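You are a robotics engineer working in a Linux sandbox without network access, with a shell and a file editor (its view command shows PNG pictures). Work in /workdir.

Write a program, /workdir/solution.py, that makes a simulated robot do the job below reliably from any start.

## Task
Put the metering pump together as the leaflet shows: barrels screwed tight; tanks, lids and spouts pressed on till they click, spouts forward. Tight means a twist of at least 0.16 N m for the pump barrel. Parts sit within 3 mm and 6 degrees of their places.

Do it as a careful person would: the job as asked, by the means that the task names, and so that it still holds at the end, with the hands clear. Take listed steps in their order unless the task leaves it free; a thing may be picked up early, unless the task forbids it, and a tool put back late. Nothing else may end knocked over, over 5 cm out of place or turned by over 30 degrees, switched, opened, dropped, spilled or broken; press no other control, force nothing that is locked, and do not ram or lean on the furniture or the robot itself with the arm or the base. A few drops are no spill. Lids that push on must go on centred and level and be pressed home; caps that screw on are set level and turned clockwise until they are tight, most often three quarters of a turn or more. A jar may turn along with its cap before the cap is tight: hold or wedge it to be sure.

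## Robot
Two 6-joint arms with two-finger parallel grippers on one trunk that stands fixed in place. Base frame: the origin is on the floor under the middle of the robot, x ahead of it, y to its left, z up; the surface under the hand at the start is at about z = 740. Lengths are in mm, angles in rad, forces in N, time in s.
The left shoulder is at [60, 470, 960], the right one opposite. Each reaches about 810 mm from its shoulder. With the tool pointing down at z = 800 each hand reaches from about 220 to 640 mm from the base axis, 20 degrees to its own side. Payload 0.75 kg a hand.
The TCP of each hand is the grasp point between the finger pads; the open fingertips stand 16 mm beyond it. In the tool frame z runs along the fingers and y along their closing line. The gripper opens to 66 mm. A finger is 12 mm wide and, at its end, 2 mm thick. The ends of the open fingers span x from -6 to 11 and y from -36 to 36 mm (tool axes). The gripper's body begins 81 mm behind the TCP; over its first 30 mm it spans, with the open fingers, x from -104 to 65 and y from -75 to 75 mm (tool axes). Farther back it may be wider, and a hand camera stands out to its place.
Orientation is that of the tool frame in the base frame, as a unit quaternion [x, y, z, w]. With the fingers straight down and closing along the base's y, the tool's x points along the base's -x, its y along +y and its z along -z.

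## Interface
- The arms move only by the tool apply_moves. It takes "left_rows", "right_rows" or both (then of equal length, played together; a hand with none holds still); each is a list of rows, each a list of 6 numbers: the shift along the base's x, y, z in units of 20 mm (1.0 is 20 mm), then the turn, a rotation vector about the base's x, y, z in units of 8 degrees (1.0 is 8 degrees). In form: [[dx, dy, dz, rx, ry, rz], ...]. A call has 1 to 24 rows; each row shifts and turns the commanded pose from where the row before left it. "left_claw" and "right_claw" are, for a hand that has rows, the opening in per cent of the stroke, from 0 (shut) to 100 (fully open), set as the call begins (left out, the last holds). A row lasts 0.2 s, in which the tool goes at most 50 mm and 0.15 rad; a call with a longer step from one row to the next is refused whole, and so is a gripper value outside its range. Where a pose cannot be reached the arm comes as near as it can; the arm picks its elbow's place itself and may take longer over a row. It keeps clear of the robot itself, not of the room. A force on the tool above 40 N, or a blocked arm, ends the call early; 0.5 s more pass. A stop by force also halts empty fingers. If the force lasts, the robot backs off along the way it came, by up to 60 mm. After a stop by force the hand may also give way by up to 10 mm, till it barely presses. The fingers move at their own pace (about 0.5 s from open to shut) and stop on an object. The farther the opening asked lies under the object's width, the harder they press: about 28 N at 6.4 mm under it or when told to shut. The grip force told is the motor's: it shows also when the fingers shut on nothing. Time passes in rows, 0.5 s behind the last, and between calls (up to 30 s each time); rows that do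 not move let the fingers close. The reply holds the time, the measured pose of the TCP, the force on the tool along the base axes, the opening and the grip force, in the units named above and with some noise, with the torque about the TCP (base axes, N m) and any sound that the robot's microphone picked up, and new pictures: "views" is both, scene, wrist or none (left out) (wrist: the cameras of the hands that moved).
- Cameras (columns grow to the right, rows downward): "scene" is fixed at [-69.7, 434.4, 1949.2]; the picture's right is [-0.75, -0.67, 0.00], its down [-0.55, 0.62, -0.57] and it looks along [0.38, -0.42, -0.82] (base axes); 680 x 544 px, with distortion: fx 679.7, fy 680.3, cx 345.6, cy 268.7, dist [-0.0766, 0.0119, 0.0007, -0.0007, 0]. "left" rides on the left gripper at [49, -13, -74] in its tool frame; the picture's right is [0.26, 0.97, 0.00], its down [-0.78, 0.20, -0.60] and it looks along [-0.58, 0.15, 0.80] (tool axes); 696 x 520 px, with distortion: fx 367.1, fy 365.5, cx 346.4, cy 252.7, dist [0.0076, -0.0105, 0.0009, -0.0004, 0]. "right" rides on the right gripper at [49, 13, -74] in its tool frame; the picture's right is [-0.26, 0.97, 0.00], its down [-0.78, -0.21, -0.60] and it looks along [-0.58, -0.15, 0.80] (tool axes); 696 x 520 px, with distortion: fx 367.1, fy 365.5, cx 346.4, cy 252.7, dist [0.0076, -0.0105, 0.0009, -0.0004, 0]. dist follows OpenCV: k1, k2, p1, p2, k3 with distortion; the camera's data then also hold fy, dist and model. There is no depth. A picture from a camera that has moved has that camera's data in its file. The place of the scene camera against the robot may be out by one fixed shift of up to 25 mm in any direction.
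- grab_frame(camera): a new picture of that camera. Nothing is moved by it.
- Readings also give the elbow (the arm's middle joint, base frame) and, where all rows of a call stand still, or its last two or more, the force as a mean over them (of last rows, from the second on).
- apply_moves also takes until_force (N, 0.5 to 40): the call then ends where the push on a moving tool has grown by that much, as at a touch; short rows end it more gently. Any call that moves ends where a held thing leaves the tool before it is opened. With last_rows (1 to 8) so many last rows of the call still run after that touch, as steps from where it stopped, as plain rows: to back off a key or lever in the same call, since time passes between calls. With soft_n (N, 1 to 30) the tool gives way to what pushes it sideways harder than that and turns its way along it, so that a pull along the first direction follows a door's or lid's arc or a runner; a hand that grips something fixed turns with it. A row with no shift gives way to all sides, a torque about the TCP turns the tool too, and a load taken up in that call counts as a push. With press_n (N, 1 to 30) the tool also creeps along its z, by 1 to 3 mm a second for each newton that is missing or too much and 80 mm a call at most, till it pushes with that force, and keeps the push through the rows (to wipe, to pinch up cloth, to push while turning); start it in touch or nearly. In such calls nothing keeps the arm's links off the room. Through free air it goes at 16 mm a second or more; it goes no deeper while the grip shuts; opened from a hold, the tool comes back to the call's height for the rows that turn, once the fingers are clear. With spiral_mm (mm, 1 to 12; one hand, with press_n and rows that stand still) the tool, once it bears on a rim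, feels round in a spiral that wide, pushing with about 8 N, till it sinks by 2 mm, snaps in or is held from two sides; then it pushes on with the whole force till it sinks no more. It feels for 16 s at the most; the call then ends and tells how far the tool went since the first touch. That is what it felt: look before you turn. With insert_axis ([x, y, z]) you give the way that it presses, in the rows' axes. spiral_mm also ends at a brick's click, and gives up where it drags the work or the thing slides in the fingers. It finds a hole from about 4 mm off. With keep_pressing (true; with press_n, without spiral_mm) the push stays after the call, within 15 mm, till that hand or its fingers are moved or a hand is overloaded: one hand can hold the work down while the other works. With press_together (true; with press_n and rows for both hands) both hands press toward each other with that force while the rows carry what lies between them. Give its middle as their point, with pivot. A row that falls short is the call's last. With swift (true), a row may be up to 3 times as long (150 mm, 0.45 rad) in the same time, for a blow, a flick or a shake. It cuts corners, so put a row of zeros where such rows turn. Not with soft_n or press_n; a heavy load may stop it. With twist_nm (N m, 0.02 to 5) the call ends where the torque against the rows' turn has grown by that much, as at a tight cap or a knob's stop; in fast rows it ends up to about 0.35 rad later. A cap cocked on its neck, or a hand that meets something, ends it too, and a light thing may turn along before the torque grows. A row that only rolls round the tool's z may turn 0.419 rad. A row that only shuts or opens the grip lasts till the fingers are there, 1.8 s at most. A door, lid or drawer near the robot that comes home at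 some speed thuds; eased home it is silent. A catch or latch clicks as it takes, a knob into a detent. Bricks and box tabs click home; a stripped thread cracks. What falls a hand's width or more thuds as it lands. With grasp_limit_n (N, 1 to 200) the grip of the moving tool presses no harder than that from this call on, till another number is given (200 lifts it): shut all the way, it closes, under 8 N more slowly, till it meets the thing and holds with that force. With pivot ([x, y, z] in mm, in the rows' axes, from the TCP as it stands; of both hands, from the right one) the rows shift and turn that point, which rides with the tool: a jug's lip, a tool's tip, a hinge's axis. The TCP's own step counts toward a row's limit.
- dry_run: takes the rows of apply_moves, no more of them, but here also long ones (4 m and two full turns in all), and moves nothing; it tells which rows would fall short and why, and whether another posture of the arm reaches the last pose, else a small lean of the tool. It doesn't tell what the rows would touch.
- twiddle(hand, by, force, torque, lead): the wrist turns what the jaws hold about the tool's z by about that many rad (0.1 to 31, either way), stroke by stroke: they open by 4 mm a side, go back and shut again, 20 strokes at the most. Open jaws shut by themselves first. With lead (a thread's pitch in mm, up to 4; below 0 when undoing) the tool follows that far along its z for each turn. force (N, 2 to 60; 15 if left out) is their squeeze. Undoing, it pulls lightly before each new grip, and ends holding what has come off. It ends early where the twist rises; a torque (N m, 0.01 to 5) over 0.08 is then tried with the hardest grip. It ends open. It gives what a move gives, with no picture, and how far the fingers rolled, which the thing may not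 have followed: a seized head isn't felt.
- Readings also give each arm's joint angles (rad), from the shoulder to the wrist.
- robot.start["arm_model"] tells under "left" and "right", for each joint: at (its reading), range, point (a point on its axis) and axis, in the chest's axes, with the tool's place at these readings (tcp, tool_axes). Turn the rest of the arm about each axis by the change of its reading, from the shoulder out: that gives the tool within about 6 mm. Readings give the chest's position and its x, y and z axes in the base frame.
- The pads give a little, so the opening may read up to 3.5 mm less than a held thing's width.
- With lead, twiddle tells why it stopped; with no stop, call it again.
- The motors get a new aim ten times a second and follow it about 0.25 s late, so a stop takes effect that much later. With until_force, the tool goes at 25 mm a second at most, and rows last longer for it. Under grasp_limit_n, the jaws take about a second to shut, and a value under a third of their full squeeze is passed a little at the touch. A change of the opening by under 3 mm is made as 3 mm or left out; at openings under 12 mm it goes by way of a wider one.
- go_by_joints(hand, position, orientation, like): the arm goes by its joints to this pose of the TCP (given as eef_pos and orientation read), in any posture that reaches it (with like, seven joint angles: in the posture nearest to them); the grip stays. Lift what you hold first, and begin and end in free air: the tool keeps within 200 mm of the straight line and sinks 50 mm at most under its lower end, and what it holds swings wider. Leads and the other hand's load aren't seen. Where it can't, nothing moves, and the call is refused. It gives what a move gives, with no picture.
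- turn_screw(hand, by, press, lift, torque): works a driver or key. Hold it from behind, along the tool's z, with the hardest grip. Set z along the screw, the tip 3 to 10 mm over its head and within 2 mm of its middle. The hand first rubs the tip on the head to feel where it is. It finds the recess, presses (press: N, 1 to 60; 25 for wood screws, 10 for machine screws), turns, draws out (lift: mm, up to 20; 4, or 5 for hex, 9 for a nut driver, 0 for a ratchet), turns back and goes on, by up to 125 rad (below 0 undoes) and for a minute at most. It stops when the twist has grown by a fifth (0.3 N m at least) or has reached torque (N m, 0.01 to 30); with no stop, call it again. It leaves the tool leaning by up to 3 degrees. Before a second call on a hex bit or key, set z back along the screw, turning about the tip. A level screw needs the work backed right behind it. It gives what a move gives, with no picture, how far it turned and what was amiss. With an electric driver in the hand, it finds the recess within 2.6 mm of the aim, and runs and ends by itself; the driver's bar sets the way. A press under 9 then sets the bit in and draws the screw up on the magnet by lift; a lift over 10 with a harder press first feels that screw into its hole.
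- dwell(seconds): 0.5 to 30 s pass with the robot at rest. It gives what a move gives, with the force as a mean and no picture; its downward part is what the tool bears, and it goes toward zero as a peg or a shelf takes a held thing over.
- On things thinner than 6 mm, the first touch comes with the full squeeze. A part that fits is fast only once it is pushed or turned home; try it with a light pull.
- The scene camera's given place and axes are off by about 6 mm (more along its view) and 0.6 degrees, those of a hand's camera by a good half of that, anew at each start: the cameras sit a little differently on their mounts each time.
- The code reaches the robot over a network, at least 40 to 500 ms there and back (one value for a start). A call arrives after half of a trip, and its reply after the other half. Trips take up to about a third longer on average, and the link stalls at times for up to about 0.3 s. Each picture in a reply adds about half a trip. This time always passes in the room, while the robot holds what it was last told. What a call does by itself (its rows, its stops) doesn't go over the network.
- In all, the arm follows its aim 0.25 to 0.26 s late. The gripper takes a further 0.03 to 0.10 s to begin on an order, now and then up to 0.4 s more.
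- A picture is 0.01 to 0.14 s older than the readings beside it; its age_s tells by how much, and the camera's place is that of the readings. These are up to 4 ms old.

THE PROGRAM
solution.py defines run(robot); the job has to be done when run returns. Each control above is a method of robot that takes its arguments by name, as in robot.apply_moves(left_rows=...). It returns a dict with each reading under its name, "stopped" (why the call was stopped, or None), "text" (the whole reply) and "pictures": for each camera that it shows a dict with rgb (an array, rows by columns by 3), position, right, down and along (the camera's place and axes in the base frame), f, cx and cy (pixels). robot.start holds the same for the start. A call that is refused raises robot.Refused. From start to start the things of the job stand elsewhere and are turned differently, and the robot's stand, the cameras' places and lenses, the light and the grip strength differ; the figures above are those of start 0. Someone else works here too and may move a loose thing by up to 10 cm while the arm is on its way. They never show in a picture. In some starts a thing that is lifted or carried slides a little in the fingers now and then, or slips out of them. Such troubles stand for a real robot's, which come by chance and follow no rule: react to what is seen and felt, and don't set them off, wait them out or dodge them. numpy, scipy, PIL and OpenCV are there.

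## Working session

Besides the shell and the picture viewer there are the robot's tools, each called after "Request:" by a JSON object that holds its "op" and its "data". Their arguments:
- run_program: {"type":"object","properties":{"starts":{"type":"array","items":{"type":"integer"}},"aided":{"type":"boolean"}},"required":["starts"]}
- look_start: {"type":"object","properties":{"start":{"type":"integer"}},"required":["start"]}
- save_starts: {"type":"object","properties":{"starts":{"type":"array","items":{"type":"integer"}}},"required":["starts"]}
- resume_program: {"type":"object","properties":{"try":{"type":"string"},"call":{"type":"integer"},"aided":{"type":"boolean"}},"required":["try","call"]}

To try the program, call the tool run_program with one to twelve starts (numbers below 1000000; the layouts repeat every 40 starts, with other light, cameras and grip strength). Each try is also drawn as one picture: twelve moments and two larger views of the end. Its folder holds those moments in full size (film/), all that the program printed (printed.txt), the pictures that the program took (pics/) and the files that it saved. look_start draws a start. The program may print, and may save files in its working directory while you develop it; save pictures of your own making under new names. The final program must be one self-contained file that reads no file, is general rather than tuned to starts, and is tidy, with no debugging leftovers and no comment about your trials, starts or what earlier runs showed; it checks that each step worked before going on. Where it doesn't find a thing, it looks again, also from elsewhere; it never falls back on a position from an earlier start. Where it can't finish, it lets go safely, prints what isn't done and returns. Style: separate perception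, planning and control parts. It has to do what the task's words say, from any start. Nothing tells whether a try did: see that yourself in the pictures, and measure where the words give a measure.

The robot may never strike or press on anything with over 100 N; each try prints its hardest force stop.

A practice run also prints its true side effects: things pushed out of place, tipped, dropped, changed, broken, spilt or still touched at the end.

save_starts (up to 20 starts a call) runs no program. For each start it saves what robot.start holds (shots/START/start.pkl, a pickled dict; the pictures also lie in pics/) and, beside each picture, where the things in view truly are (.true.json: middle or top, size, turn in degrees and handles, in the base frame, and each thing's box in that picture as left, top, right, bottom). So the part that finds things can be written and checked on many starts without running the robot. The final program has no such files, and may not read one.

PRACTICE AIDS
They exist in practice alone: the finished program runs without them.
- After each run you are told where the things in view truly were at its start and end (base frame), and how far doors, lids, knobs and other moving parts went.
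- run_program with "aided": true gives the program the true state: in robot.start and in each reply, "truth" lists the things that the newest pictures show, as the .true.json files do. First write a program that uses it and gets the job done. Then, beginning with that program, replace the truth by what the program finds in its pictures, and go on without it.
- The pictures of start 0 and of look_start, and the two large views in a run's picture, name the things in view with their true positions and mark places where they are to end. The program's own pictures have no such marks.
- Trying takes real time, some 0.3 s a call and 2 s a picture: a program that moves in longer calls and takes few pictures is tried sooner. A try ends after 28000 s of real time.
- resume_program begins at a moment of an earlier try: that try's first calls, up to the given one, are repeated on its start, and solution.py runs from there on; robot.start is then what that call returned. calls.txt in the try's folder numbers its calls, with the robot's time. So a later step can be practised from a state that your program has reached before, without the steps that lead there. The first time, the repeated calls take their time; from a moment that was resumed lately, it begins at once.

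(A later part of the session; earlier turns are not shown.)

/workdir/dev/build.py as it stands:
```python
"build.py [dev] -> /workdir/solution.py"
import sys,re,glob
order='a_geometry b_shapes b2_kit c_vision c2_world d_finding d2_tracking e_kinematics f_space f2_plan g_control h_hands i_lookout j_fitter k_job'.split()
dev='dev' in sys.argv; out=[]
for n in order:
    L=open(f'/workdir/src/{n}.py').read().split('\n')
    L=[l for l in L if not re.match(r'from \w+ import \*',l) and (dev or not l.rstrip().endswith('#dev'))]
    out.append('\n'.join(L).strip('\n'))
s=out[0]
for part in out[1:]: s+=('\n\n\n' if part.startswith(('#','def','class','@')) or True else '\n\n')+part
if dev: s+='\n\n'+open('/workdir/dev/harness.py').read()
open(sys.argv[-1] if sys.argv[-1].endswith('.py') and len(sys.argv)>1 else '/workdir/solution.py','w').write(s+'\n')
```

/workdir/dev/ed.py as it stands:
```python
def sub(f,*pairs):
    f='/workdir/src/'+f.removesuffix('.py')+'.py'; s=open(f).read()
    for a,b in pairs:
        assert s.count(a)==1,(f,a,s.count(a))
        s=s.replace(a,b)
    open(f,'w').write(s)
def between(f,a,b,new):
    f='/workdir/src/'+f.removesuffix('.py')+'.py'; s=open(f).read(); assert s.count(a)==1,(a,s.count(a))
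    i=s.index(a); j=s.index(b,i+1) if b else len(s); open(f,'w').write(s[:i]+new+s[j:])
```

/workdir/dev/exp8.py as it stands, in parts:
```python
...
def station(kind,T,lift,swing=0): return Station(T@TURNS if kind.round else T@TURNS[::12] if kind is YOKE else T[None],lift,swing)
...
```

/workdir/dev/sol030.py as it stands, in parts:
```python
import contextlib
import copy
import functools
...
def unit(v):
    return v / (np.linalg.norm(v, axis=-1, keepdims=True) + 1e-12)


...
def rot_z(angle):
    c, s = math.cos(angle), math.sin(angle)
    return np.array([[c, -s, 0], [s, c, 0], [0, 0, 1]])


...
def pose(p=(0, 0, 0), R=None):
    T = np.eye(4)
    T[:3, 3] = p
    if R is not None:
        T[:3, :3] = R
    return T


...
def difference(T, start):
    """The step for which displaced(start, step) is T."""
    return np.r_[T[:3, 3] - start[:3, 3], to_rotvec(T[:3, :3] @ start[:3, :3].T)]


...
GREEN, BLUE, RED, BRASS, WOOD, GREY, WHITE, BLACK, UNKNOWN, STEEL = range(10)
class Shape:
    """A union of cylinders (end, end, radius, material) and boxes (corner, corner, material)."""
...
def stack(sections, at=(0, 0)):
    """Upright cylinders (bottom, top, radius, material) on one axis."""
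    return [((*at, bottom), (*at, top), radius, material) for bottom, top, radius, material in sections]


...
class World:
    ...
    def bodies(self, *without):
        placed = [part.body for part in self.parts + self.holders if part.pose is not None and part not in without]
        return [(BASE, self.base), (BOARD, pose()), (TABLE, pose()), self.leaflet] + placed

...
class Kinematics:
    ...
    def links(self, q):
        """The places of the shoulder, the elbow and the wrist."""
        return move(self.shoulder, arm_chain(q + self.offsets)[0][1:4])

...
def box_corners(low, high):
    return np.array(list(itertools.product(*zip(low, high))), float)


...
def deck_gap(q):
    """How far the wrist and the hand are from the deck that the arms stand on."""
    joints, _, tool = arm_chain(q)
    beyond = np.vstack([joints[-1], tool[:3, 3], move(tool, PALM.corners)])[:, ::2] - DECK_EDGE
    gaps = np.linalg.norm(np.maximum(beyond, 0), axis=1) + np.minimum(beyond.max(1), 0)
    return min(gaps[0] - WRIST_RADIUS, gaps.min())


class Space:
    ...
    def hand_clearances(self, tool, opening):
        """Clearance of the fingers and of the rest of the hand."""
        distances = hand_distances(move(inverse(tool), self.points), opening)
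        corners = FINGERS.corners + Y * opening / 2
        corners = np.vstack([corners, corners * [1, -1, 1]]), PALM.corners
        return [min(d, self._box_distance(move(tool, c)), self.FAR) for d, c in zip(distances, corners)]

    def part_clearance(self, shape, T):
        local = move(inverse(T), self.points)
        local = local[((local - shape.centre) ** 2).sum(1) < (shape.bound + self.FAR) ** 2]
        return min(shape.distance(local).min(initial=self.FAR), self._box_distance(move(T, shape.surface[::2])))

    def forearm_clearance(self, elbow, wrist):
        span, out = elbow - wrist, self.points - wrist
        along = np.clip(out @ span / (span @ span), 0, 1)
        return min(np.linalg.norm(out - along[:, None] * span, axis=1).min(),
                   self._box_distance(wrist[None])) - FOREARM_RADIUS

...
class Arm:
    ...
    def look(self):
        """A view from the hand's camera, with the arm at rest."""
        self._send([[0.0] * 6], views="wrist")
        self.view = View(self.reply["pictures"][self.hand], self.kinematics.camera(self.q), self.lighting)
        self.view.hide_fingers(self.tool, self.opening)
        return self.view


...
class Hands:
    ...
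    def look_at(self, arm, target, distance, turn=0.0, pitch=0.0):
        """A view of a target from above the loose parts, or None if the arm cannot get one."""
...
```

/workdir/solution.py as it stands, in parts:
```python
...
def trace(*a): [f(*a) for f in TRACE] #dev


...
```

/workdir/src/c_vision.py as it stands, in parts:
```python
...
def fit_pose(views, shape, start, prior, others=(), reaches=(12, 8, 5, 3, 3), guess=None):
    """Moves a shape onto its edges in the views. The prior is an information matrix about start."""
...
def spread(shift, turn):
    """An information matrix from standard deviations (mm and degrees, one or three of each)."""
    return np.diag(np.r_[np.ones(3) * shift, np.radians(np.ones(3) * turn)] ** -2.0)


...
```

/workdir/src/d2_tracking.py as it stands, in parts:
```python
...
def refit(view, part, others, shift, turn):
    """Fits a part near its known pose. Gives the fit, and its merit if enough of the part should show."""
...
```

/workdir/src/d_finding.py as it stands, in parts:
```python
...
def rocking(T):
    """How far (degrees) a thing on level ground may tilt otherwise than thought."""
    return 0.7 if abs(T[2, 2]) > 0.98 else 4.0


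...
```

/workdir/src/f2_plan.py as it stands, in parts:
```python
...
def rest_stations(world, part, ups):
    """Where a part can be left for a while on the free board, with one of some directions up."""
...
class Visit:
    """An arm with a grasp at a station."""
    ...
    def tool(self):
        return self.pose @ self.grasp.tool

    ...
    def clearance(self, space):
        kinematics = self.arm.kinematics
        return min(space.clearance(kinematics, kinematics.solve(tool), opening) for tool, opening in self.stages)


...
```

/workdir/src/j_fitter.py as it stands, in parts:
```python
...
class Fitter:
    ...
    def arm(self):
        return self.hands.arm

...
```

```bash
cd /workdir; cat src/d_finding.py src/d2_tracking.py
```

```text
from c2_world import *
# =============================================================================================
# Perception: finding things
# =============================================================================================


def search_base(view, height, middle, span, yaws):
    """The level pose, with the plate's top at a height, in which the base's coloured marks fit a view best."""
    cell, half = 3.0, 30
    marks = np.mgrid[-half:half + 1, -half:half + 1].reshape(2, -1).T * cell
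    count = int(span / cell) + half
    ground = middle + np.mgrid[-count:count + 1, -count:count + 1].transpose(1, 2, 0) * cell
    pixels = view.project(np.dstack([ground, np.full(ground.shape[:2], height)]))
    blue, red, green = (view.match(material, pixels) * view.sees(pixels) for material in (BLUE, RED, GREEN))
    best = (-np.inf, None)
    for yaw in yaws:
        points = np.c_[marks @ rot_z(yaw)[:2, :2], np.full(len(marks), PLATE_TOP)]
        seen = cast([(BASE, pose())], Z * 1e4, unit(points - Z * 1e4))[1].reshape(2 * half + 1, -1)
        plate = (seen == GREY).astype(np.float32)
        score = sum(cv2.matchTemplate(found.astype(np.float32), (seen == material) * share - plate * blame, cv2.TM_CCORR)
                    for found, material, share, blame in
                    ((blue, BLUE, np.float32(1), 0.3), (red, RED, np.float32(1), 0.3), (green, GREEN, np.float32(0), 0.15)))
        row, column = np.unravel_index(score.argmax(), score.shape)
        share = score.max() / np.isin(seen, (BLUE, RED)).sum()
        if share > best[0]:
            best = share, pose([*ground[row + half, column + half], height - PLATE_TOP], rot_z(yaw))
    return best


def search_leaflet(views):
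    """The pose of the leaflet's front, which stands behind the board and is brighter than what is around it."""
    along = np.linspace(-1, 1, 9)
    rim = np.array([(0, 200 * a, 0) for a in along] + [(0, 210 * s, 130 + 120 * a) for a in along for s in (1, -1)])
    out = np.array([-Z] * 9 + [Y, -Y] * 9) * 6
    poses = np.array([pose([x, y, TABLE_TOP], rot_z(yaw) @ rot_y(LEAFLET_LEAN)) for x in range(200, 360, 8)
                      for y in range(-160, 161, 10) for yaw in np.radians(np.arange(-26, 27, 2))])
    inner, outer = ((rim + side * out) @ poses[:, :3, :3].transpose(0, 2, 1) + poses[:, None, :3, 3] for side in (-1, 1))
    score = np.zeros(len(poses))
    for view in views:
        a, b = view.project(inner), view.project(outer)
        rise = np.clip(view.brightness(a) - view.brightness(b), -0.15, 0.15)
        score += (rise * view.match(WHITE, a) * view.sees(a) * view.sees(b)).sum(1)
    return fit_pose(views, LEAFLET, poses[score.argmax()], spread([8, 8, 1], [0.3, 1, 2]), [(BOARD, pose())])


@dataclass
class Sketch:
    """How a shape should look in a view, on a grid of pixels."""
    pixels: np.ndarray
    cell: float             # area of a cell of the grid (px)
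    on: np.ndarray          # where the shape shows
    material: np.ndarray
    height: np.ndarray      # of the point that shows


def sketch(view, shape, T, others=()):
    corners = view.project(move(T, shape.edge_points[::3]))
    low, high = np.maximum(corners.min(0), 0), np.minimum(corners.max(0), view.size)
    if (high <= low).any():
        return None
    step = max(1.0, math.sqrt((high - low).prod()) / 22)
    pixels = np.dstack(np.meshgrid(*(np.arange(a - 3 * step, b + 3 * step, step) for a, b in zip(low, high))))
    rays = view.rays(pixels.reshape(-1, 2))
    depth, material, body, _ = cast([(shape, T), *others], view.eye, rays)
    height = view.eye[2] + rays[:, 2] * np.where(body == 0, depth, 0)
    return Sketch(pixels, step ** 2, *(a.reshape(pixels.shape[:2]) for a in (body == 0, material, height)))


def likeness(views, kind, T, others, unseen=0.0):
    """How well the colours on and around a thing in a pose agree with the views (0 to 1).

    A thing whose own colour would be hidden gets the value unseen for that.
    """
    sums = np.zeros((3, 2))
    for view in views:
        drawn = sketch(view, kind.shape, T, others)
        if drawn is None:
            continue
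        seen, coloured = view.sees(drawn.pixels), drawn.material == kind.colour
        colour, green = view.match(kind.colour, drawn.pixels), view.match(GREEN, drawn.pixels)
        near, beyond = (cv2.dilate(drawn.on.astype(np.uint8), np.ones((size, size))) > 0 for size in (3, 7))
        for k, (where, agreement) in enumerate(((drawn.on & coloured, colour), (drawn.on & ~coloured, 1 - green),
                                                (beyond & ~near & ~coloured, 1 - colour))):
            sums[k] += agreement[where & seen].sum(), (where & seen).sum()
    colour, rest, around = (sums[:, 0] + [10 * unseen, 1, 1]) / (sums[:, 1] + [10, 1, 1])
    return colour * (0.4 + 0.6 * rest) * around


def ground_under(point, bodies):
    """The height of the table, the board, the rack or the base under a point."""
    grounds = [body for body in bodies if body[0] in (TABLE, BOARD, RACK.shape, BASE)]
    return max(300 - cast(grounds, point * [1, 1, 0] + 300 * Z, -Z[None])[0][0], TABLE_TOP)


def facing(views, point, count=5):
    """The nearest views that have a point in sight."""
    return sorted((view for view in views if view.sees(view.project(point))),
                  key=lambda view: np.linalg.norm(view.eye - point))[:count]


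def point_at(view, pixel, height):
    ray = view.rays(pixel[None])[0]
    return view.eye + np.multiply.outer((height - view.eye[2]) / ray[2], ray)


def strange_patches(views, colour, bodies):
    """Patches of a colour that show against the ground, in more than one view: (view, middle, area)."""
    patches, places = [], []
    plain = np.array([shape in (BOARD, TABLE, RACK.shape) for shape, _ in bodies] + [False])
    for view in views:
        _, labels, stats, middles = cv2.connectedComponentsWithStats((view.maps[colour] > 110) * view.free)
        for label in np.flatnonzero(stats[1:, 4] >= 12) + 1:
            pixels = np.argwhere(labels == label)[::stats[label, 4] // 12, ::-1]
            rays = view.rays(pixels)
            depth, material, body, _ = cast(bodies, view.eye, rays)
            on_plate = (material == GREY) & (np.abs(view.eye[2] + depth * rays[:, 2] - PLATE_TOP) < 2)
            if rays[:, 2].max() > -0.35 or ((plain[body] | on_plate) & (material != colour)).mean() < 0.5:
                continue
            inmost = pixels[np.linalg.norm(pixels - middles[label], axis=1).argmin()]
            points = point_at(view, inmost, np.arange(TABLE_TOP, 100, 3))
            seen, same = np.zeros((2, len(points)))
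            for other in views:
                at = other.project(points)
                seen, same = seen + other.sees(at), same + other.sees(at) * other.match(colour, at)
            support = (same - 1) / np.maximum(seen - 1, 1) * (np.abs(points[:, :2] - [60, 0]) < [290, 560]).all(1)
            if support.max() > 0.3:
                patches.append((view, middles[label], stats[label, 4]))
                places.append(points[support.argmax()])
    order = sorted(range(len(patches)), key=lambda k: -patches[k][2])
    return [patches[k] for rank, k in enumerate(order)
            if sum(np.linalg.norm(places[k] - places[j]) < 15 for j in order[:rank]) < 4]


def guesses(view, middle, area, kind, attitudes, bodies):
    """Poses in which a thing would account for a patch of its colour."""
    grounds = {round(ground_under(point_at(view, middle, height), bodies)) for height in (-8, 15, 35)}
    if RACK.shape.top in grounds:
        grounds.add(0)      # the pistons stand in it, not on it
    for ground, attitude in itertools.product(grounds, attitudes):
        centre = move(attitude, kind.shape.centre)
        T = shifted(attitude, point_at(view, middle, ground + centre[2]) - centre)
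        if not (drawn := sketch(view, kind.shape, T)):
            continue
        count, labels = cv2.connectedComponents((drawn.on & (drawn.material == kind.colour)).astype(np.uint8))
        for patch in (labels == label for label in range(1, count)):
            if 0.3 < area / (patch.sum() * drawn.cell) < 2.5:
                height = drawn.height[patch].mean()
                yield shifted(T, point_at(view, middle, height) - point_at(view, drawn.pixels[patch].mean(0), height))


def has_room(kind, T, bodies):
    """Whether a thing in a pose is clear of the known bodies. Wooden things stand on the board, pistons in the rack."""
    if kind.colour == WOOD and abs(ground_under(T[:3, 3], bodies)) > 1:
        return False
    points = move(T, kind.shape.surface[::7])
    return all(shape.distance(move(inverse(at), points)).min() > -4.5 for shape, at in bodies
               if not (shape is RACK.shape and kind.family == "piston")
               and np.linalg.norm(move(at, shape.centre) - points[0]) < shape.bound + 2 * kind.shape.bound)


def rocking(T):
    """How far (degrees) a thing on level ground may tilt otherwise than thought."""
    return 0.7 if abs(T[2, 2]) > 0.98 else 4.0


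@dataclass(eq=False)
class Find:
    merit: float = 0.0
    evidence: float = 0.0       # also counts how much outline there is, which differs with the way a thing lies
    pose: np.ndarray = None


def examine(views, kind, T, bodies, level):
    """Fits a thing from a rough pose, on level ground or free to tilt."""
    near = facing(views, T[:3, 3])
    if len(near) < 2:
        return Find()
    fit = fit_pose(near, kind.shape, T, spread([6, 6, 2], [rocking(T), rocking(T), 8]) if level else spread(6, 15), bodies)
    merit = fit.share * math.sqrt(likeness(near, kind, fit.pose, bodies)) * has_room(kind, fit.pose, bodies)
    trace('     try',kind.name,round(fit.share,2),round(merit,2),fit.pose[:3,3],round(np.degrees(tilt_of(fit.pose))),round(fit.found)) #dev
    merit *= (1 if level else 0.88) * (0.95 if T[2, 2] < 0.5 else 1)
    return Find(merit, merit * math.sqrt(fit.found), fit.pose)


def best_find(finds):
    """The find with the most evidence at the place of the one with the most merit."""
    top = max(finds, key=attrgetter("merit"))
    return max((find for find in finds if find.merit and np.linalg.norm((find.pose - top.pose)[:3, 3]) < 15),
               key=attrgetter("evidence"), default=top)


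def leanings(kind, T, bodies):
    """Poses near a level one in which a thing would be propped up on something."""
    for lean, azimuth in itertools.product((0.2, 0.45), np.radians(np.arange(0, 360, 90))):
        leaning = turned(T, from_rotvec(rot_z(azimuth) @ X * lean), move(T, kind.shape.centre))
        points = move(leaning, kind.shape.surface)
        sunk = max(ground_under(point, bodies) - point[2] for point in points[points[:, 2].argsort()[:40:4]])
        yield shifted(leaning, Z * np.clip(sunk, -10, 10))


def turnings(views, kind, T, bodies):
    """Poses in which a thing's edges fit best when it is turned about the upright through its knob or socket."""
    pivot = move(T, Z * kind.grips[0][0])
    fits = [fit_pose(facing(views, pivot, 3), kind.shape, turned(T, rot_z(angle), pivot),
                     spread([2, 2, 1], [rocking(T), rocking(T), 6]), bodies, (8, 4))
            for angle in np.radians(np.arange(12, 360, 12))]
    return [fit.pose for fit in sorted(fits, key=worth, reverse=True)[:3]]


def find_thing(views, kind, bodies, fallen=False):
    """The best find, beside the known bodies, of a thing of a kind in the views; it has no pose if there is none.

    Unless it may have fallen, one that seems to stand upright is not tried on its other sides.
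    """
    patches, found = strange_patches(views, kind.colour, bodies), [Find()]
    for up in kind.ups:
        attitudes, tried, finds = kind.resting(up), [], [Find()]
        poses = {tuple(np.rint(T[:3] / [0.1, 0.1, 0.1, 5]).flat): T
                 for patch in patches for T in guesses(*patch, kind, attitudes, bodies)}
        ranked = [(likeness(facing(views, move(T, kind.shape.centre), 3), kind, T, bodies), T)
                  for T in poses.values() if has_room(kind, T, bodies)]
        trace('   ranked',len(patches),len(ranked)) #dev
        for rough, T in sorted(ranked, key=itemgetter(0), reverse=True):
            if rough > 0.12 and len(tried) < 12 and sum(np.linalg.norm(T[:3, 3] - at) < 25 for at in tried) < 4:
                tried.append(T[:3, 3])
                finds.append(examine(views, kind, T, bodies, True))
        if kind.colour == BLACK and (best := best_find(finds)).merit > 0.1:
            finds += [examine(views, kind, T, bodies, True) for T in turnings(views, kind, best.pose, bodies)]
        found += finds
        best = best_find(found)
        if 0.15 < best.merit < 0.7 and kind.colour != WOOD and best in finds:
            found += [examine(views, kind, leaning, bodies, False) for leaning in leanings(kind, best.pose, bodies)]
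        if up is Z and best.merit > 0.4 and not fallen:
            break
    best = best_find(found)
    trace('  found',kind.name,round(best.merit,2)) #dev
    return best if best.merit > (0.22 if fallen else 0.28) else Find()
from d_finding import *
# =============================================================================================
# Perception: keeping track of things in single views
# =============================================================================================


def loosened(prior, kind, T, turn):
    """A prior that lets a part which is not round also turn about its own axis, by about so many degrees."""
    free = np.r_[0, 0, 0, T[:3, 2]] * math.radians(turn) * (not kind.round)
    return np.linalg.inv(np.linalg.inv(prior) + np.outer(free, free))


def fit_any_turn(view, kind, start, prior, others, reaches=(12, 8, 5, 3, 3)):
    """Fits a part that may also have turned a little about its own axis."""
    prior = loosened(prior, kind, start, 4)
    return max((fit_pose([view], kind.shape, start, prior, others, reaches, start @ pose(R=rot_z(turn)))
                for turn in np.radians([0] if kind.round else [0, -3, 3, -7, 7, -11, 11])), key=worth)


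def refit(view, part, others, shift, turn):
    """Fits a part near its known pose. Gives the fit, and its merit if enough of the part should show."""
    fit = fit_any_turn(view, part.kind, part.pose, spread(shift, turn), others, (16, 10, 6, 4, 3, 3))
    merit = fit.share * math.sqrt(likeness([view], part.kind, fit.pose, others, unseen=0.6))
    shows = fit.expected > 12 and view.sees(view.project(part.centre))
    trace('   refit',part.kind.name,round(merit,2),round(fit.share,2),round(fit.expected),shows,difference(fit.pose,part.pose)*[1,1,1,57,57,57]) #dev
    return fit, merit if shows else None


def fit_base(view, start, others, doubt):
    """Fits the pump base near a pose that is known to about doubt (mm); None if it is not there."""
    for size, reaches in ((doubt, (8, 5, 3, 3)), (8, (25, 16, 10, 6, 4, 3))):
        fit = fit_pose([view], BASE, start, spread([size, size, doubt / 2], np.array([doubt, doubt, 2 * size]) * 0.13),
                       others, reaches)
        trace('   base',round(fit.share,2),round(fit.found),difference(fit.pose,start)*[1,1,1,57,57,57]) #dev
        if fit.share > 0.45:
            return fit.pose
        if fit.expected < 60:
            return start
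    return None


def fit_turn(views, part, others):
    """Fits a mounted part that may point anywhere. Each view is first set right by the base, the first of the others."""
    base = others[0][1]
    for view in views:
        if (seen := fit_base(view, base, others[1:] + [part.body], 1.0)) is not None:
            view.camera = base @ inverse(seen) @ view.camera
    return max((fit_pose(views, part.kind.shape, part.pose @ pose(R=rot_z(turn)), spread(0.5, [0.4, 0.4, 3]), others, (6, 3, 3))
                for turn in np.radians([*range(-20, 21, 4), *range(28, 336, 8)])), key=worth)


def fit_held(view, kind, start, pads, others):
    """Fits a held part that may have slid down, swung or turned between the pads, whose frame is given.

    Gives the fit and whether the part has left the pose in which it was held.
    """
    closing = pads[:3, 1]
    down = unit(-Z + closing * closing[2])
    frame = pose(pads[:3, 3], np.c_[np.cross(closing, down), closing, down])

    def fit_from(T, play, reaches=(12, 8, 5, 3, 3), guess=None):
        prior = loosened(spread_about(T, frame, [play, 0.4, 2.5], [0.8, 5 * play, 0.8]), kind, T, 2.5 * play)
        return fit_pose([view], kind.shape, T, prior, others, reaches, guess)

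    steady = fit_from(start, 0.5)
    slides, turns = (range(0, 30, 5), [0]) if kind.round else ((0, 5, 10), (0, -4.5, 4.5, -9, 9, -14, 14))
    trials = [shifted(turned(start @ pose(R=rot_z(turn)), from_rotvec(closing * swing), pads[:3, 3]), down * slide)
              for slide in slides for swing in np.radians(np.arange(-40, 41, 8)) for turn in np.radians(turns)]
    rough = sorted(((fit_from(T, 1.2, (14, 7)), T) for T in trials), key=lambda pair: -worth(pair[0]))
    moved = max((fit_from(T, 1.2, (8, 5, 3, 3), fit.pose) for fit, T in rough[:8]), key=worth)
    trace('   held',round(steady.share,2),round(steady.found),difference(steady.pose,start)*[1,1,1,57,57,57],'| moved',round(moved.share,2),round(moved.found),difference(moved.pose,start)*[1,1,1,57,57,57]) #dev
    return (moved, True) if worth(moved) > 1.3 * worth(steady) + 2 else (steady, False)


def fit_standing(view, kind, start, height, doubt, others):
    """Fits a held part whose origin is known to be at a height, which tells its distance from the camera."""
    ray = start[:3, 3] - view.eye
    start = shifted(start, ray / ray[2] * (height - start[2, 3]))
    return fit_any_turn(view, kind, start, spread([1.5, 1.5, doubt], 1.2), others)


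def outline_near(view, camera, bodies, others, point):
    """How much of some bodies' outlines would show near a point if a view's camera were elsewhere."""
    view, total = copy.copy(view), 0.0
    view.camera = camera
    for shape, T in bodies:
        outline = visible_outline(view, shape, T, [body for body in others if body[1] is not T])
        total += outline.weight @ np.exp(-0.5 * ((move(T, outline.points) - point) ** 2).sum(1) / 35 ** 2)
    return total
```

```bash
cd /workdir; cat src/e_kinematics.py src/f_space.py
```

```text
from d2_tracking import *
# =============================================================================================
# Kinematics and its calibration
# =============================================================================================

UPPER_ARM, FOREARM, HAND, ELBOW_KINK = 305.8, 300.0, 199.7, 0.196
LOWEST = np.array([-2.98, -1.71, 0.42, -2.98, 0.18, -2.98])      # joint ranges, clear of singular postures
HIGHEST = np.array([2.98, 1.23, 2.85, 2.98, 2.13, 2.98])
RESERVE = np.array([0.08, 0.015, 0.1, 0.08, 0.08, 0.08])         # what plans leave of them for corrections
JOINT_SIGNS = {"left": np.array([-1, 1, 1, -1, 1, -1]), "right": np.ones(6)}


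def arm_chain(q):
    """The joints' points and axes and the tool's pose, from the shoulder."""
    R = rot_z(q[0])
    axes = [Z, R[:, 1], R[:, 1]]
    elbow = R @ rot_y(q[1] + ELBOW_KINK)[:, 2] * UPPER_ARM
    R = R @ rot_y(q[1] + q[2])
    wrist = elbow + R[:, 2] * FOREARM
    R = R @ rot_z(q[3])
    axes += [R[:, 2], R[:, 1]]
    R = R @ rot_y(q[4]) @ rot_z(q[5])
    return np.array([0 * Z, 0 * Z, elbow, wrist, wrist, wrist]), np.array([*axes, R[:, 2]]), \
        pose(wrist + R[:, 2] * HAND, R)


def jacobian(q):
    points, axes, tool = arm_chain(q)
    return np.vstack([np.cross(axes, tool[:3, 3] - points).T, axes.T])


def weight_torques(q):
    """What the arm's own weight puts on each joint (N mm)."""
    points, axes, tool = arm_chain(q)
    torques = np.zeros(6)
    for joints, weight, centre in ((2, 7.85, points[2] * 2 / 3), (3, 7.36, 0.4 * points[2] + 0.6 * points[3]),
                                   (6, 7.36, move(tool, [-5, 0, -120]))):
        torques[:joints] -= weight * np.cross(axes, centre - points)[:joints, 2]
    return torques


def arm_joints(tools):
    """Joint angles for one or many tool poses from the shoulder; nan where out of reach."""
    wrist = tools[..., :3, 3] - tools[..., :3, 2] * HAND
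    azimuth, radius = np.arctan2(wrist[..., 1], wrist[..., 0]), np.hypot(wrist[..., 0], wrist[..., 1])
    cosine = ((wrist ** 2).sum(-1) - UPPER_ARM ** 2 - FOREARM ** 2) / (2 * UPPER_ARM * FOREARM)
    bend = np.arccos(np.where(cosine < 1, cosine, np.nan))
    lean = np.arctan2(radius, wrist[..., 2]) - np.arctan2(FOREARM * np.sin(bend), UPPER_ARM + FOREARM * cosine)
    ca, sa, cs, ss = np.cos(azimuth), np.sin(azimuth), np.cos(lean + bend), np.sin(lean + bend)
    forearm = np.stack([np.stack(axis, -1) for axis in
                        ((ca * cs, sa * cs, -ss), (-sa, ca, 0 * ca), (ca * ss, sa * ss, cs))], -2)
    M = forearm @ tools[..., :3, :3]
    return np.stack([azimuth, lean - ELBOW_KINK, bend + ELBOW_KINK, np.arctan2(M[..., 1, 2], M[..., 0, 2]),
                     np.arccos(np.clip(M[..., 2, 2], -1, 1)), np.arctan2(M[..., 2, 1], -M[..., 2, 0])], -1)


def in_range(q, reserve=RESERVE):
    return ((q > LOWEST + reserve) & (q < HIGHEST - reserve)).all(-1)


class Kinematics:
    """Where an arm's tool and camera truly are for its joint readings, learnt from views of the base.

    The world is the pump base's frame, with its origin on the board under the base's middle.
    """

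    DOUBT = np.r_[0.01, 0.01, 0.01, 0.05, 0.05, 0.05,      # joint offsets
                  40, 40, 10, 0.01, 0.01, 0.1,             # the shoulder's pose
                  0.7, 0.4, 0.7, 0.006, 0.006, 0.004]      # the camera's mount

    def __init__(self, shoulder, mount):
        self.given, self.errors, self.sightings = (shoulder, mount), np.zeros(18), []
        self.offsets, self.shoulder, self.mount = self._model(self.errors)

    def _model(self, errors):
        return errors[:6], displaced(self.given[0], errors[6:12]), displaced(pose(), errors[12:]) @ self.given[1]

    def tool(self, q):
        return self.shoulder @ arm_chain(q + self.offsets)[2]

    def camera(self, q):
        return self.tool(q) @ self.mount

    def links(self, q):
        """The places of the shoulder, the elbow and the wrist."""
        return move(self.shoulder, arm_chain(q + self.offsets)[0][1:4])

    def solve(self, tools):
        return arm_joints(inverse(self.shoulder) @ tools) - self.offsets

    def learn(self, q, base_from_camera, information):
        noise = 4 * np.linalg.inv(information) + np.linalg.inv(spread(0.2, 0.05))
        self.sightings.append((q, base_from_camera, np.linalg.cholesky(np.linalg.inv(noise)).T))
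        self.errors = self.DOUBT * least_squares(self._misfit, self.errors / self.DOUBT, loss="soft_l1",
                                                 f_scale=2.5, max_nfev=8).x
        self.offsets, self.shoulder, self.mount = self._model(self.errors)

    def _misfit(self, scaled):
        offsets, shoulder, mount = self._model(scaled * self.DOUBT)
        return np.concatenate([scaled] + [
            weight @ difference(shoulder @ arm_chain(q + offsets)[2] @ mount @ base, pose())
            for q, base, weight in self.sightings])
from e_kinematics import *
# =============================================================================================
# Planning: clearance and paths
# =============================================================================================


def box_corners(low, high):
    return np.array(list(itertools.product(*zip(low, high))), float)


class Hulls:
    """Convex pieces of the hand's half with y above 0; the other half is their mirror image."""

    def __init__(self, pieces):
        planes = [np.unique(ConvexHull(corners).equations.round(4), axis=0) for corners in pieces]
        self.corners, self.planes = np.vstack(pieces), np.vstack(planes)
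        self.starts = np.cumsum([0] + [len(p) for p in planes[:-1]])

    def distance(self, points):
        beyond = self.planes[:, :3] @ points.T + self.planes[:, 3:]
        return np.maximum.reduceat(beyond, self.starts).min(initial=np.inf)


FINGERS = Hulls([*FINGER, np.array([(-34, 7, -62), (27, 9, -55), (27, 26, -55), (-28, 26, -62),
                                    *box_corners((-24, 10, -81), (22, 30, -80))])])
PALM = Hulls([box_corners((-23, -75, -104), (23, 75, -78)),
              box_corners((-30, -28, -215), (28, 28, -100)),
              np.vstack([box_corners((44, -25, -94), (66, 25, -72)), box_corners((20, -8, -108), (24, 8, -92))]),
              np.vstack([box_corners((-104, -24, -135), (-60, 24, -86)), box_corners((-26, -18, -152), (-22, 18, -122))])])
FOREARM_RADIUS, WRIST_RADIUS = 38.0, 50.0
DECK_EDGE = np.array([120.0, -130.0])       # x and z of the front edge of the robot's deck, from a shoulder


def hand_distances(points, opening):
    """How far points in tool axes are from the fingers and from the rest of the hand."""
    points = points[(np.abs(points - [-20, 0, -100]) < [130, 115, 155]).all(1)]
    points[:, 1] = np.abs(points[:, 1])
    return FINGERS.distance(points - Y * opening / 2), PALM.distance(points)


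def deck_gap(q):
    """How far the wrist and the hand are from the deck that the arms stand on."""
    joints, _, tool = arm_chain(q)
    beyond = np.vstack([joints[-1], tool[:3, 3], move(tool, PALM.corners)])[:, ::2] - DECK_EDGE
    gaps = np.linalg.norm(np.maximum(beyond, 0), axis=1) + np.minimum(beyond.max(1), 0)
    return min(gaps[0] - WRIST_RADIUS, gaps.min())


class Space:
    """The things that a hand has to keep clear of."""

    FAR = 35.0

    def __init__(self, bodies):
        self.points = np.vstack([move(T, shape.surface) for shape, T in bodies])
        boxes = [(inverse(T), low, high) for shape, T in bodies for low, high in zip(shape.low, shape.high)]
        self.frames, self.low, self.high = (np.reshape([box[k] for box in boxes], size)
                                            for k, size in enumerate(((-1, 4, 4), (-1, 3), (-1, 3))))

    def _box_distance(self, points):
        local = self.frames[:, :3, :3] @ points.T + self.frames[:, :3, 3:]
        return np.maximum(self.low[..., None] - local, local - self.high[..., None]).max(1).min(initial=np.inf)

    def hand_clearances(self, tool, opening):
        """Clearance of the fingers and of the rest of the hand."""
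        distances = hand_distances(move(inverse(tool), self.points), opening)
        corners = FINGERS.corners + Y * opening / 2
        corners = np.vstack([corners, corners * [1, -1, 1]]), PALM.corners
        return [min(d, self._box_distance(move(tool, c)), self.FAR) for d, c in zip(distances, corners)]

    def part_clearance(self, shape, T):
        local = move(inverse(T), self.points)
        local = local[((local - shape.centre) ** 2).sum(1) < (shape.bound + self.FAR) ** 2]
        return min(shape.distance(local).min(initial=self.FAR), self._box_distance(move(T, shape.surface[::2])))

    def forearm_clearance(self, elbow, wrist):
        span, out = elbow - wrist, self.points - wrist
        along = np.clip(out @ span / (span @ span), 0, 1)
        return min(np.linalg.norm(out - along[:, None] * span, axis=1).min(),
                   self._box_distance(wrist[None])) - FOREARM_RADIUS

    def clearance(self, kinematics, q, opening, load=None, floor=-np.inf):
        """Clearance of the arm in a posture, also over a floor; load is a held shape and its pose in tool axes."""
        tool = kinematics.tool(q)
        outermost = [PALM.corners, [(0, side * opening / 2, 16) for side in (1, -1)]]
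        gaps = [*self.hand_clearances(tool, opening), self.forearm_clearance(*kinematics.links(q)[1:]), deck_gap(q) + 15]
        if load:
            outermost.append(move(load[1], load[0].surface[::4]))
            gaps.append(self.part_clearance(load[0], tool @ load[1]))
        return min(*gaps, move(tool, np.vstack(outermost))[:, 2].min() - floor)

    def lift(self, shape, T, least):
        """How far straight up a shape has to go to be clear."""
        return next((up for up in np.arange(least, 70, 4) if self.part_clearance(shape, shifted(T, Z * up)) > 8), least)


def line(kinematics, start, end, step=8.0):
    """Postures along the straight way between two tool poses; None if it leaves the arm's reach."""
    change = difference(end, start)
    count = int(max(np.linalg.norm(change[:3]), 200 * np.linalg.norm(change[3:])) / step) + 1
    path = kinematics.solve(np.array([displaced(start, change * (k + 1) / count) for k in range(count)]))
    return path if in_range(path, -0.04).all() and np.abs(np.diff(path, axis=0)).max(initial=0) < 0.5 else None


def sweep(start, end, step=35.0):
    """Postures between two postures, about a step (mm) apart at the hand."""
    count = int(np.linalg.norm((end - start) * [600, 600, 450, 220, 220, 200]) / step) + 1
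    return np.linspace(start, end, count + 1)[1:]


def route(kinematics, space, start, end, opening, load=None):
    """Postures to sweep through for a clear way from start to end, over all loose parts if it can be; or None."""

    def gap(q, floor=-np.inf):
        return space.clearance(kinematics, q, opening, load, floor)

    def clear(first, last, margin, floor=-np.inf):
        return all(gap(q, floor) > margin for q in sweep(first, last, 15.0)[:-1])

    def exits(q):
        """Ways out of a posture, up or back, with what they cost."""
        tool, margin, found = kinematics.tool(q), min(gap(q) - 3, 12), [(0, q)]
        inward = unit((kinematics.shoulder - tool)[:3, 3] * [1, 1, 0])
        for way, extra in ((Z, 0), (-tool[:3, 2], 20), (unit(Z + inward / 2), 30), (unit(Z + inward), 40), (inward, 80)):
            last = q
            for distance in (40, 80, 120, 160, 210):
                via = kinematics.solve(shifted(tool, way * distance))
                if not (in_range(via) and clear(last, via, margin) and gap(via) > margin):
                    break
                found.append((distance + extra, via))
                last = via
        return found

    if min(gap(start, HEADROOM), gap(end, HEADROOM)) > 20 and clear(start, end, 20, HEADROOM):
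        return [end]
    ends = exits(start), exits(end)
    for margin, floor in ((20, HEADROOM), (20, -np.inf), (11, -np.inf)):
        pairs = itertools.product(*([way for way in ways if gap(way[1], floor) > margin] for ways in ends))
        for (out, first), (back, last) in sorted(pairs, key=lambda pair: pair[0][0] + pair[1][0])[:150]:
            if clear(first, last, margin, floor):
                return [first] * (out > 0) + [last] + [end] * (back > 0)
    return None


def hand_attitudes(azimuths, pitches):
    """Tool axes that lean from straight down by each pitch toward each azimuth."""
    return np.array([rot_z(azimuth) @ rot_y(-pitch) @ DOWN for azimuth in azimuths for pitch in pitches])


def straightness(q):
    """0 for a well bent elbow and wrist, and 1 for each of them that is straight."""
    return ramp(q[..., 2], 0.85, 0.4) ** 2 + ramp(q[..., 4], 0.7, 0.2) ** 2


def posture_cost(q):
    """Low for postures in the middle of the ranges, with the wrist little twisted."""
    return np.where(in_range(q), 0.5 * q[..., 3] ** 2 + 0.12 * q[..., 5] ** 2 + 3 * straightness(q), np.inf)


def viewpoint(kinematics, space, target, distance, opening, load=None, turn=0.0, pitch=0.0):
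    """A clear posture from which the camera sees a target beside the fingers; or None.

    The hand is as nearly as it can be turned and pitched as asked against the arm's plane.
    """
    out = target - kinematics.shoulder[:3, 3]
    turns, pitches = np.radians(np.arange(-120, 121, 15)), np.radians(np.arange(-30, 61, 7.5))
    tools = np.tile(pose(), (len(turns) * len(pitches), 1, 1))
    tools[:, :3, :3] = hand_attitudes(math.atan2(out[1], out[0]) + turns, pitches)
    spot = move(kinematics.mount, unit(np.array([0, -0.33, 1])) * distance)
    tools[:, :3, 3] = target - tools[:, :3, :3] @ spot
    postures = kinematics.solve(tools)
    cost = 0.3 * posture_cost(postures) + (2 * (turns[:, None] - turn) ** 2 + 6 * (pitches - pitch) ** 2).ravel()
    for k in np.argsort(cost)[:np.isfinite(cost).sum()]:
        if space.clearance(kinematics, postures[k], opening, load, HEADROOM) > 24:
            return postures[k]
    return None
```

```bash
cd /workdir; python dev/build.py /tmp/final.py; python -m pyflakes /tmp/final.py 2>&1 | head; wc -l /tmp/final.py; grep -n "trace\|#dev\|TRACE" /tmp/final.py; awk 'length>120{print FILENAME": "FNR": "length": "$0}' src/*.py | grep -v "#dev"; python - <<'E'
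import ast,re
s=open('/tmp/final.py').read(); t=ast.parse(s)
names=set()
for n in ast.walk(t):
    if isinstance(n,(ast.FunctionDef,ast.ClassDef)): names.add(n.name)
for n in t.body:
    if isinstance(n,ast.Assign):
        for x in ast.walk(n.targets[0]):
            if isinstance(x,ast.Name): names.add(x.id)
    if isinstance(n,(ast.Import,ast.ImportFrom)):
        for a in n.names: names.add(a.asname or a.name)
print([n for n in names if len(re.findall(r'\b'+n+r'\b',s))<2])
attrs=set(re.findall(r'self\.(\w+)',s)); print([a for a in attrs if len(re.findall(r'\.'+a+r'\b',s))<2 and len(re.findall(r'\b'+a+r'\b',s))<2])
E
```

```text
python3.13: No module named pyflakes
2465 /tmp/final.py
44:    angle = math.atan2(math.hypot(*sine), (R.trace() - 1) / 2)
src/b2_kit.py: 10: 121:     for colour, boss_mark, boss, spigot_mark, spigot in ((BLUE, 21.3, 11.8, 30.8, 11.55), (RED, 19.3, 9.95, 24.75, 9.8)):
src/b2_kit.py: 65: 121:     shape = Shape(stack([(0, 6.5, radius - 5.5, colour), (6.5, 16.5, radius, colour), (16.5, 19, radius - 1.8, colour)]))
src/d2_tracking.py: 43: 121:     """Fits a mounted part that may point anywhere. Each view is first set right by the base, the first of the others."""
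src/d2_tracking.py: 48: 128:     return max((fit_pose(views, part.kind.shape, part.pose @ pose(R=rot_z(turn)), spread(0.5, [0.4, 0.4, 3]), others, (6, 3, 3))
src/d_finding.py: 20: 121:         score = sum(cv2.matchTemplate(found.astype(np.float32), (seen == material) * share - plate * blame, cv2.TM_CCORR)
src/d_finding.py: 22: 124:                     ((blue, BLUE, np.float32(1), 0.3), (red, RED, np.float32(1), 0.3), (green, GREEN, np.float32(0), 0.15)))
src/d_finding.py: 37: 121:     inner, outer = ((rim + side * out) @ poses[:, :3, :3].transpose(0, 2, 1) + poses[:, None, :3, 3] for side in (-1, 1))
src/d_finding.py: 178: 123:     fit = fit_pose(near, kind.shape, T, spread([6, 6, 2], [rocking(T), rocking(T), 8]) if level else spread(6, 15), bodies)
src/f2_plan.py: 110: 129:     pitches = [*range(-170, 181, 10), 35, 45, 55] if kind.round else [-45, -30, -15, 0, 15, 25, 35, 42, 50, 60, 75, 90, 110, 125]
src/f2_plan.py: 167: 125:         return sum(np.linalg.norm(difference(self.tool, tool) / [25, 25, 25, 0.3, 0.3, 0.3]) < 1 for tool in self.arm.failed)
src/f2_plan.py: 236: 129:         return Visit(*self.holds[hold], self.stations[station], self.stations[station].poses[self.costs[station][hold].argmin()])
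src/f2_plan.py: 266: 126:         stations = sorted(rest_stations(world, part, ups), key=lambda station: np.linalg.norm(station.poses[0, :3, 3] - near))
src/f2_plan.py: 282: 125:         return min(min(visit.clearance(space), space.part_clearance(part.kind.shape, visit.pose)) for visit in wanted.visits)
src/f_space.py: 29: 123:               np.vstack([box_corners((-104, -24, -135), (-60, 24, -86)), box_corners((-26, -18, -152), (-22, 18, -122))])])
src/f_space.py: 86: 121:         gaps = [*self.hand_clearances(tool, opening), self.forearm_clearance(*kinematics.links(q)[1:]), deck_gap(q) + 15]
src/f_space.py: 124: 121:         for way, extra in ((Z, 0), (-tool[:3, 2], 20), (unit(Z + inward / 2), 30), (unit(Z + inward), 40), (inward, 80)):
src/g_control.py: 46: 121:         read = pose(reply[f"{hand}_eef_pos"] - self.origin, Rotation.from_quat(reply[f"{hand}_orientation"]).as_matrix())
src/h_hands.py: 74: 122:         fit, merit = refit(arm.look(), part, world.bodies(part), [6, 6, 0.8], [rocking(part.pose), rocking(part.pose), 4])
src/i_lookout.py: 99: 121:         return [view for x, y in targets if (view := self.hands.look_at(arm, np.array([x, side * y, 20]), 340, turn, 5))]
src/j_fitter.py: 233: 121:         """Turns a barrel clockwise, stroke by stroke; gives whether it twice did not turn on and stands on the plate."""
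[]
[]
```

```bash
cd /workdir; cp -r src dev/src031pre; python - <<'E'
import sys; sys.path.insert(0,'dev')
from ed import *
sub('a_geometry',("import contextlib\n",'''"""Assembles the metering pump as its leaflet shows, with two soft-jointed arms and their hand cameras.

Perception fits models of the kit to the outlines in pictures. Planning chooses the arm, the grasp and the way for each
part. Control takes, carries and fits the parts and checks every step; a step that fails is planned anew.
"""
import contextlib
'''))
sub('b2_kit',("""    for colour, boss_mark, boss, spigot_mark, spigot in ((BLUE, 21.3, 11.8, 30.8, 11.55), (RED, 19.3, 9.95, 24.75, 9.8)):
""","""    radii = {BLUE: (21.3, 11.8, 30.8, 11.55), RED: (19.3, 9.95, 24.75, 9.8)}
    for colour, (boss_mark, boss, spigot_mark, spigot) in radii.items():
"""),
("""    shape = Shape(stack([(0, 6.5, radius - 5.5, colour), (6.5, 16.5, radius, colour), (16.5, 19, radius - 1.8, colour)]))
""","""    shape = Shape(stack([(0, 6.5, radius - 5.5, colour), (6.5, 16.5, radius, colour),
                         (16.5, 19, radius - 1.8, colour)]))
"""))
sub('d2_tracking',('''"""Fits a mounted part that may point anywhere. Each view is first set right by the base, the first of the others."""''','''"""Fits a mounted part that may point anywhere. Each view is set right by the base, the first of the others."""'''),
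("""    return max((fit_pose(views, part.kind.shape, part.pose @ pose(R=rot_z(turn)), spread(0.5, [0.4, 0.4, 3]), others, (6, 3, 3))
""","""    prior = spread(0.5, [0.4, 0.4, 3])
    return max((fit_pose(views, part.kind.shape, part.pose @ pose(R=rot_z(turn)), prior, others, (6, 3, 3))
"""))
sub('d_finding',("""        plate = (seen == GREY).astype(np.float32)
        score = sum(cv2.matchTemplate(found.astype(np.float32), (seen == material) * share - plate * blame, cv2.TM_CCORR)
                    for found, material, share, blame in
                    ((blue, BLUE, np.float32(1), 0.3), (red, RED, np.float32(1), 0.3), (green, GREEN, np.float32(0), 0.15)))
""","""        plate = seen == GREY
        templates = (blue, (seen == BLUE) - 0.3 * plate), (red, (seen == RED) - 0.3 * plate), (green, -0.15 * plate)
        score = sum(cv2.matchTemplate(found.astype(np.float32), template.astype(np.float32), cv2.TM_CCORR)
                    for found, template in templates)
"""),
("""    inner, outer = ((rim + side * out) @ poses[:, :3, :3].transpose(0, 2, 1) + poses[:, None, :3, 3] for side in (-1, 1))
""","""    inner, outer = ((rim + side * out) @ poses[:, :3, :3].transpose(0, 2, 1) + poses[:, None, :3, 3]
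                    for side in (-1, 1))
"""),
("""    fit = fit_pose(near, kind.shape, T, spread([6, 6, 2], [rocking(T), rocking(T), 8]) if level else spread(6, 15), bodies)
""","""    prior = spread([6, 6, 2], [rocking(T), rocking(T), 8]) if level else spread(6, 15)
    fit = fit_pose(near, kind.shape, T, prior, bodies)
"""))
sub('f2_plan',("""    pitches = [*range(-170, 181, 10), 35, 45, 55] if kind.round else [-45, -30, -15, 0, 15, 25, 35, 42, 50, 60, 75, 90, 110, 125]
""","""    pitches = ([*range(-170, 181, 10), 35, 45, 55] if kind.round
               else [-45, -30, -15, 0, 15, 25, 35, 42, 50, 60, 75, 90, 110, 125])
"""),
("""        return sum(np.linalg.norm(difference(self.tool, tool) / [25, 25, 25, 0.3, 0.3, 0.3]) < 1 for tool in self.arm.failed)
""","""        nearly = np.repeat([25, 0.3], 3)
        return sum(np.linalg.norm(difference(self.tool, tool) / nearly) < 1 for tool in self.arm.failed)
"""),
("""        return Visit(*self.holds[hold], self.stations[station], self.stations[station].poses[self.costs[station][hold].argmin()])
""","""        place = self.stations[station]
        return Visit(*self.holds[hold], place, place.poses[self.costs[station][hold].argmin()])
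"""),
("""        stations = sorted(rest_stations(world, part, ups), key=lambda station: np.linalg.norm(station.poses[0, :3, 3] - near))
""","""        stations = sorted(rest_stations(world, part, ups), key=lambda rest: np.linalg.norm(rest.poses[0, :3, 3] - near))
"""),
("""        return min(min(visit.clearance(space), space.part_clearance(part.kind.shape, visit.pose)) for visit in wanted.visits)
""","""        return min(min(visit.clearance(space), space.part_clearance(part.kind.shape, visit.pose))
                   for visit in wanted.visits)
"""))
sub('f_space',("""              np.vstack([box_corners((-104, -24, -135), (-60, 24, -86)), box_corners((-26, -18, -152), (-22, 18, -122))])])
""","""              np.vstack([box_corners((-104, -24, -135), (-60, 24, -86)),
                         box_corners((-26, -18, -152), (-22, 18, -122))])])
"""),
("""        gaps = [*self.hand_clearances(tool, opening), self.forearm_clearance(*kinematics.links(q)[1:]), deck_gap(q) + 15]
""","""        gaps = [*self.hand_clearances(tool, opening), self.forearm_clearance(*kinematics.links(q)[1:]),
                deck_gap(q) + 15]
"""),
("""        for way, extra in ((Z, 0), (-tool[:3, 2], 20), (unit(Z + inward / 2), 30), (unit(Z + inward), 40), (inward, 80)):
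""","""        ways = (Z, 0), (-tool[:3, 2], 20), (unit(Z + inward / 2), 30), (unit(Z + inward), 40), (inward, 80)
        for way, extra in ways:
"""))
sub('g_control',("""        read = pose(reply[f"{hand}_eef_pos"] - self.origin, Rotation.from_quat(reply[f"{hand}_orientation"]).as_matrix())
""","""        attitude = Rotation.from_quat(reply[f"{hand}_orientation"]).as_matrix()
        read = pose(reply[f"{hand}_eef_pos"] - self.origin, attitude)
"""))
sub('h_hands',("""        fit, merit = refit(arm.look(), part, world.bodies(part), [6, 6, 0.8], [rocking(part.pose), rocking(part.pose), 4])
""","""        tilt = rocking(part.pose)
        fit, merit = refit(arm.look(), part, world.bodies(part), [6, 6, 0.8], [tilt, tilt, 4])
"""))
sub('i_lookout',("""        return [view for x, y in targets if (view := self.hands.look_at(arm, np.array([x, side * y, 20]), 340, turn, 5))]
""","""        return [view for x, y in targets
                if (view := self.hands.look_at(arm, np.array([x, side * y, 20]), 340, turn, 5))]
"""))
sub('j_fitter',('''"""Turns a barrel clockwise, stroke by stroke; gives whether it twice did not turn on and stands on the plate."""''','''"""Turns a barrel clockwise, stroke by stroke; gives whether it has stalled twice and stands on the plate."""'''))
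E
python dev/build.py /tmp/final.py; awk 'length>120' /tmp/final.py; python -c "
import runpy; runpy.run_path('/tmp/final.py'); print('ok')"; python dev/build.py dev; cat dev/harness.py | head -70
```

```text
ok
# ---------------- dev harness: records calls, logs traces and changes of the truth
import resource,sys,time,traceback,pickle,glob,os,gzip; sys.path.insert(0,'/workdir/dev')
from rec import Recorder
_run=run
def _shared(robot):
    d={k:v for k,v in globals().items() if isinstance(v,(Kind,Shape)) or isinstance(v,type) and v.__module__==Job.__module__}
    for kind in [k for s in LEAFLET_STEPS for k in s]+[RACK,PEG]: d['k:'+kind.name]=kind; d['s:'+kind.name]=kind.shape
    d['robot']=robot; return d
def _save(job,robot,path):
    ids={id(v):k for k,v in _shared(robot).items()}
    class P(pickle.Pickler):
        def persistent_id(s,o): return ids.get(id(o))
    with gzip.open(path,'wb',1) as f: P(f).dump(job)
def _load(robot,path):
    d=_shared(robot)
    class U(pickle.Unpickler):
        def persistent_load(s,k): return d[k]
    return U(gzip.open(path,'rb')).load()
def run(robot):
    robot=Recorder(robot); log=open('log.txt','w'); t0=time.time()
    def out(*a):
        if a[0]=='job': robot.job=a[1]; return
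        if a[0]=='leg': _save(robot.job,robot,f'state_{robot.n-1}.pkl'); return
        print(f'[{robot.n-1}]',*a,file=log,flush=True)
        if a[0] in('=====','TROUBLE'): print(f'      t={robot.t:.0f} real={time.time()-t0:.0f} cpu={time.process_time():.0f}',file=log,flush=True)
    TRACE.append(lambda *a: a[0] in('     try','   ranked') or out(*a)); robot.log=out
    try:
        if robot.start['t']>1:
            path=open('/workdir/dev/resume.txt').read().strip(); job=robot.job=_load(robot,path); robot.n=int(path.split('_')[-1][:-4])+1
            robot.B=np.array(pickle.load(open(os.path.dirname(path)+'/B.pkl','rb'))); pickle.dump(robot.B,open('B.pkl','wb'))
            Lookout.survey=lambda s: None
            if os.path.exists('/workdir/dev/exp.py'): exec(open('/workdir/dev/exp.py').read(),{**globals(),'job':job,'robot':robot,'out':out}); return
            try: job.assemble()
            except Trouble as trouble: print('Giving up',trouble)
            job.finish()
        else: _run(robot)
    except Exception: out(traceback.format_exc()); print('EXCEPTION')
    out(f'END t={robot.t:.0f} real={time.time()-t0:.0f} cpu={time.process_time():.0f} rss={resource.getrusage(resource.RUSAGE_SELF).ru_maxrss//1024}')
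if os.path.exists('/workdir/dev/sabotage.txt'):
    _travel,_dropped,_P=Hands.travel,set(),eval(open('/workdir/dev/sabotage.txt').read())
    def _sab(self,arm,posture,opening=None):
        global _rng
        if '_rng' not in globals(): _rng=np.random.default_rng(int(abs(arm.robot.start['left_eef_pos'][0]*1000))+_P.get('seed',0))
        p=self.part
        if p and p not in _dropped and tilt_of(self.held_pose)<0.2:
            _dropped.add(p)
            if _rng.random()<_P.get(p.kind.family,0):
                way=route(arm.kinematics,Space(self.world.bodies()),arm.q,posture,arm.opening,self.load)
                if way:
                    _w=np.vstack([sweep(*leg,step=10) for leg in zip([arm.q,*way],way)]); arm.follow(_w[:max(1,int(len(_w)*_rng.uniform(0.4,1.0)))][::-3][::-1]); trace('TEST DROP',p.kind.name,self.held_pose[:3,3]); o=arm.opening
                    arm.set_opening(min(o+9,66)); arm.set_opening(0); arm._send([[0.0]*6]*10); self.check_grip()
        return _travel(self,arm,posture,opening)
    Hands.travel=_sab
```

```bash
cd /workdir; grep -l "Traceback" runs/02[5-9]*/log.txt runs/030*/log.txt 2>/dev/null; grep -h "^\[.*END" runs/029*/log.txt runs/030*/log.txt; df -h /workdir | tail -1; du -sh runs; free -m
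```

```text
runs/028_start2/log.txt
[1875] END t=4633 real=4227 cpu=269 rss=366
[1156] END t=2514 real=3064 cpu=236 rss=386
[1470] END t=2759 real=3426 cpu=277 rss=347
[1087] END t=2107 real=2612 cpu=175 rss=368
[1247] END t=2390 real=2818 cpu=231 rss=367
[1079] END t=2319 real=2835 cpu=193 rss=366
[1339] END t=2972 real=3165 cpu=310 rss=386
[1328] END t=2429 real=2993 cpu=256 rss=347
[1313] END t=3081 real=3398 cpu=371 rss=366
[1106] END t=2703 real=3067 cpu=467 rss=386
[839] END t=1874 real=2120 cpu=314 rss=367
[2963] END t=6810 real=6593 cpu=674 rss=366
[2904] END t=7661 real=8132 cpu=1174 rss=403
[1295] END t=2912 real=3329 cpu=283 rss=366
[1008] END t=2098 real=2533 cpu=203 rss=348
[1195] END t=3200 real=3437 cpu=575 rss=347
/dev/vda        252G   14G   68G  17% /
11G	runs
               total        used        free      shared  buff/cache   available
Mem:            3984         352        3340          13         541        3632
Swap:              0           0           0
```

```bash
cd /workdir; python dev/build.py; cp solution.py dev/sol031.py; cp -r src dev/src031; grep -c "trace(" solution.py; tail -12 solution.py
```

```text
1
        missing = [kind.name for step in self.world.open_steps() for kind, _ in step]
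        print(f"Not mounted: {', '.join(missing)}." if missing else "The metering pump is assembled.")


def run(robot):
    job = Job(robot)
    try:
        job.assemble()
    except Trouble as trouble:
        print(f"Giving up: {trouble}.")
    finally:
        job.finish()
```

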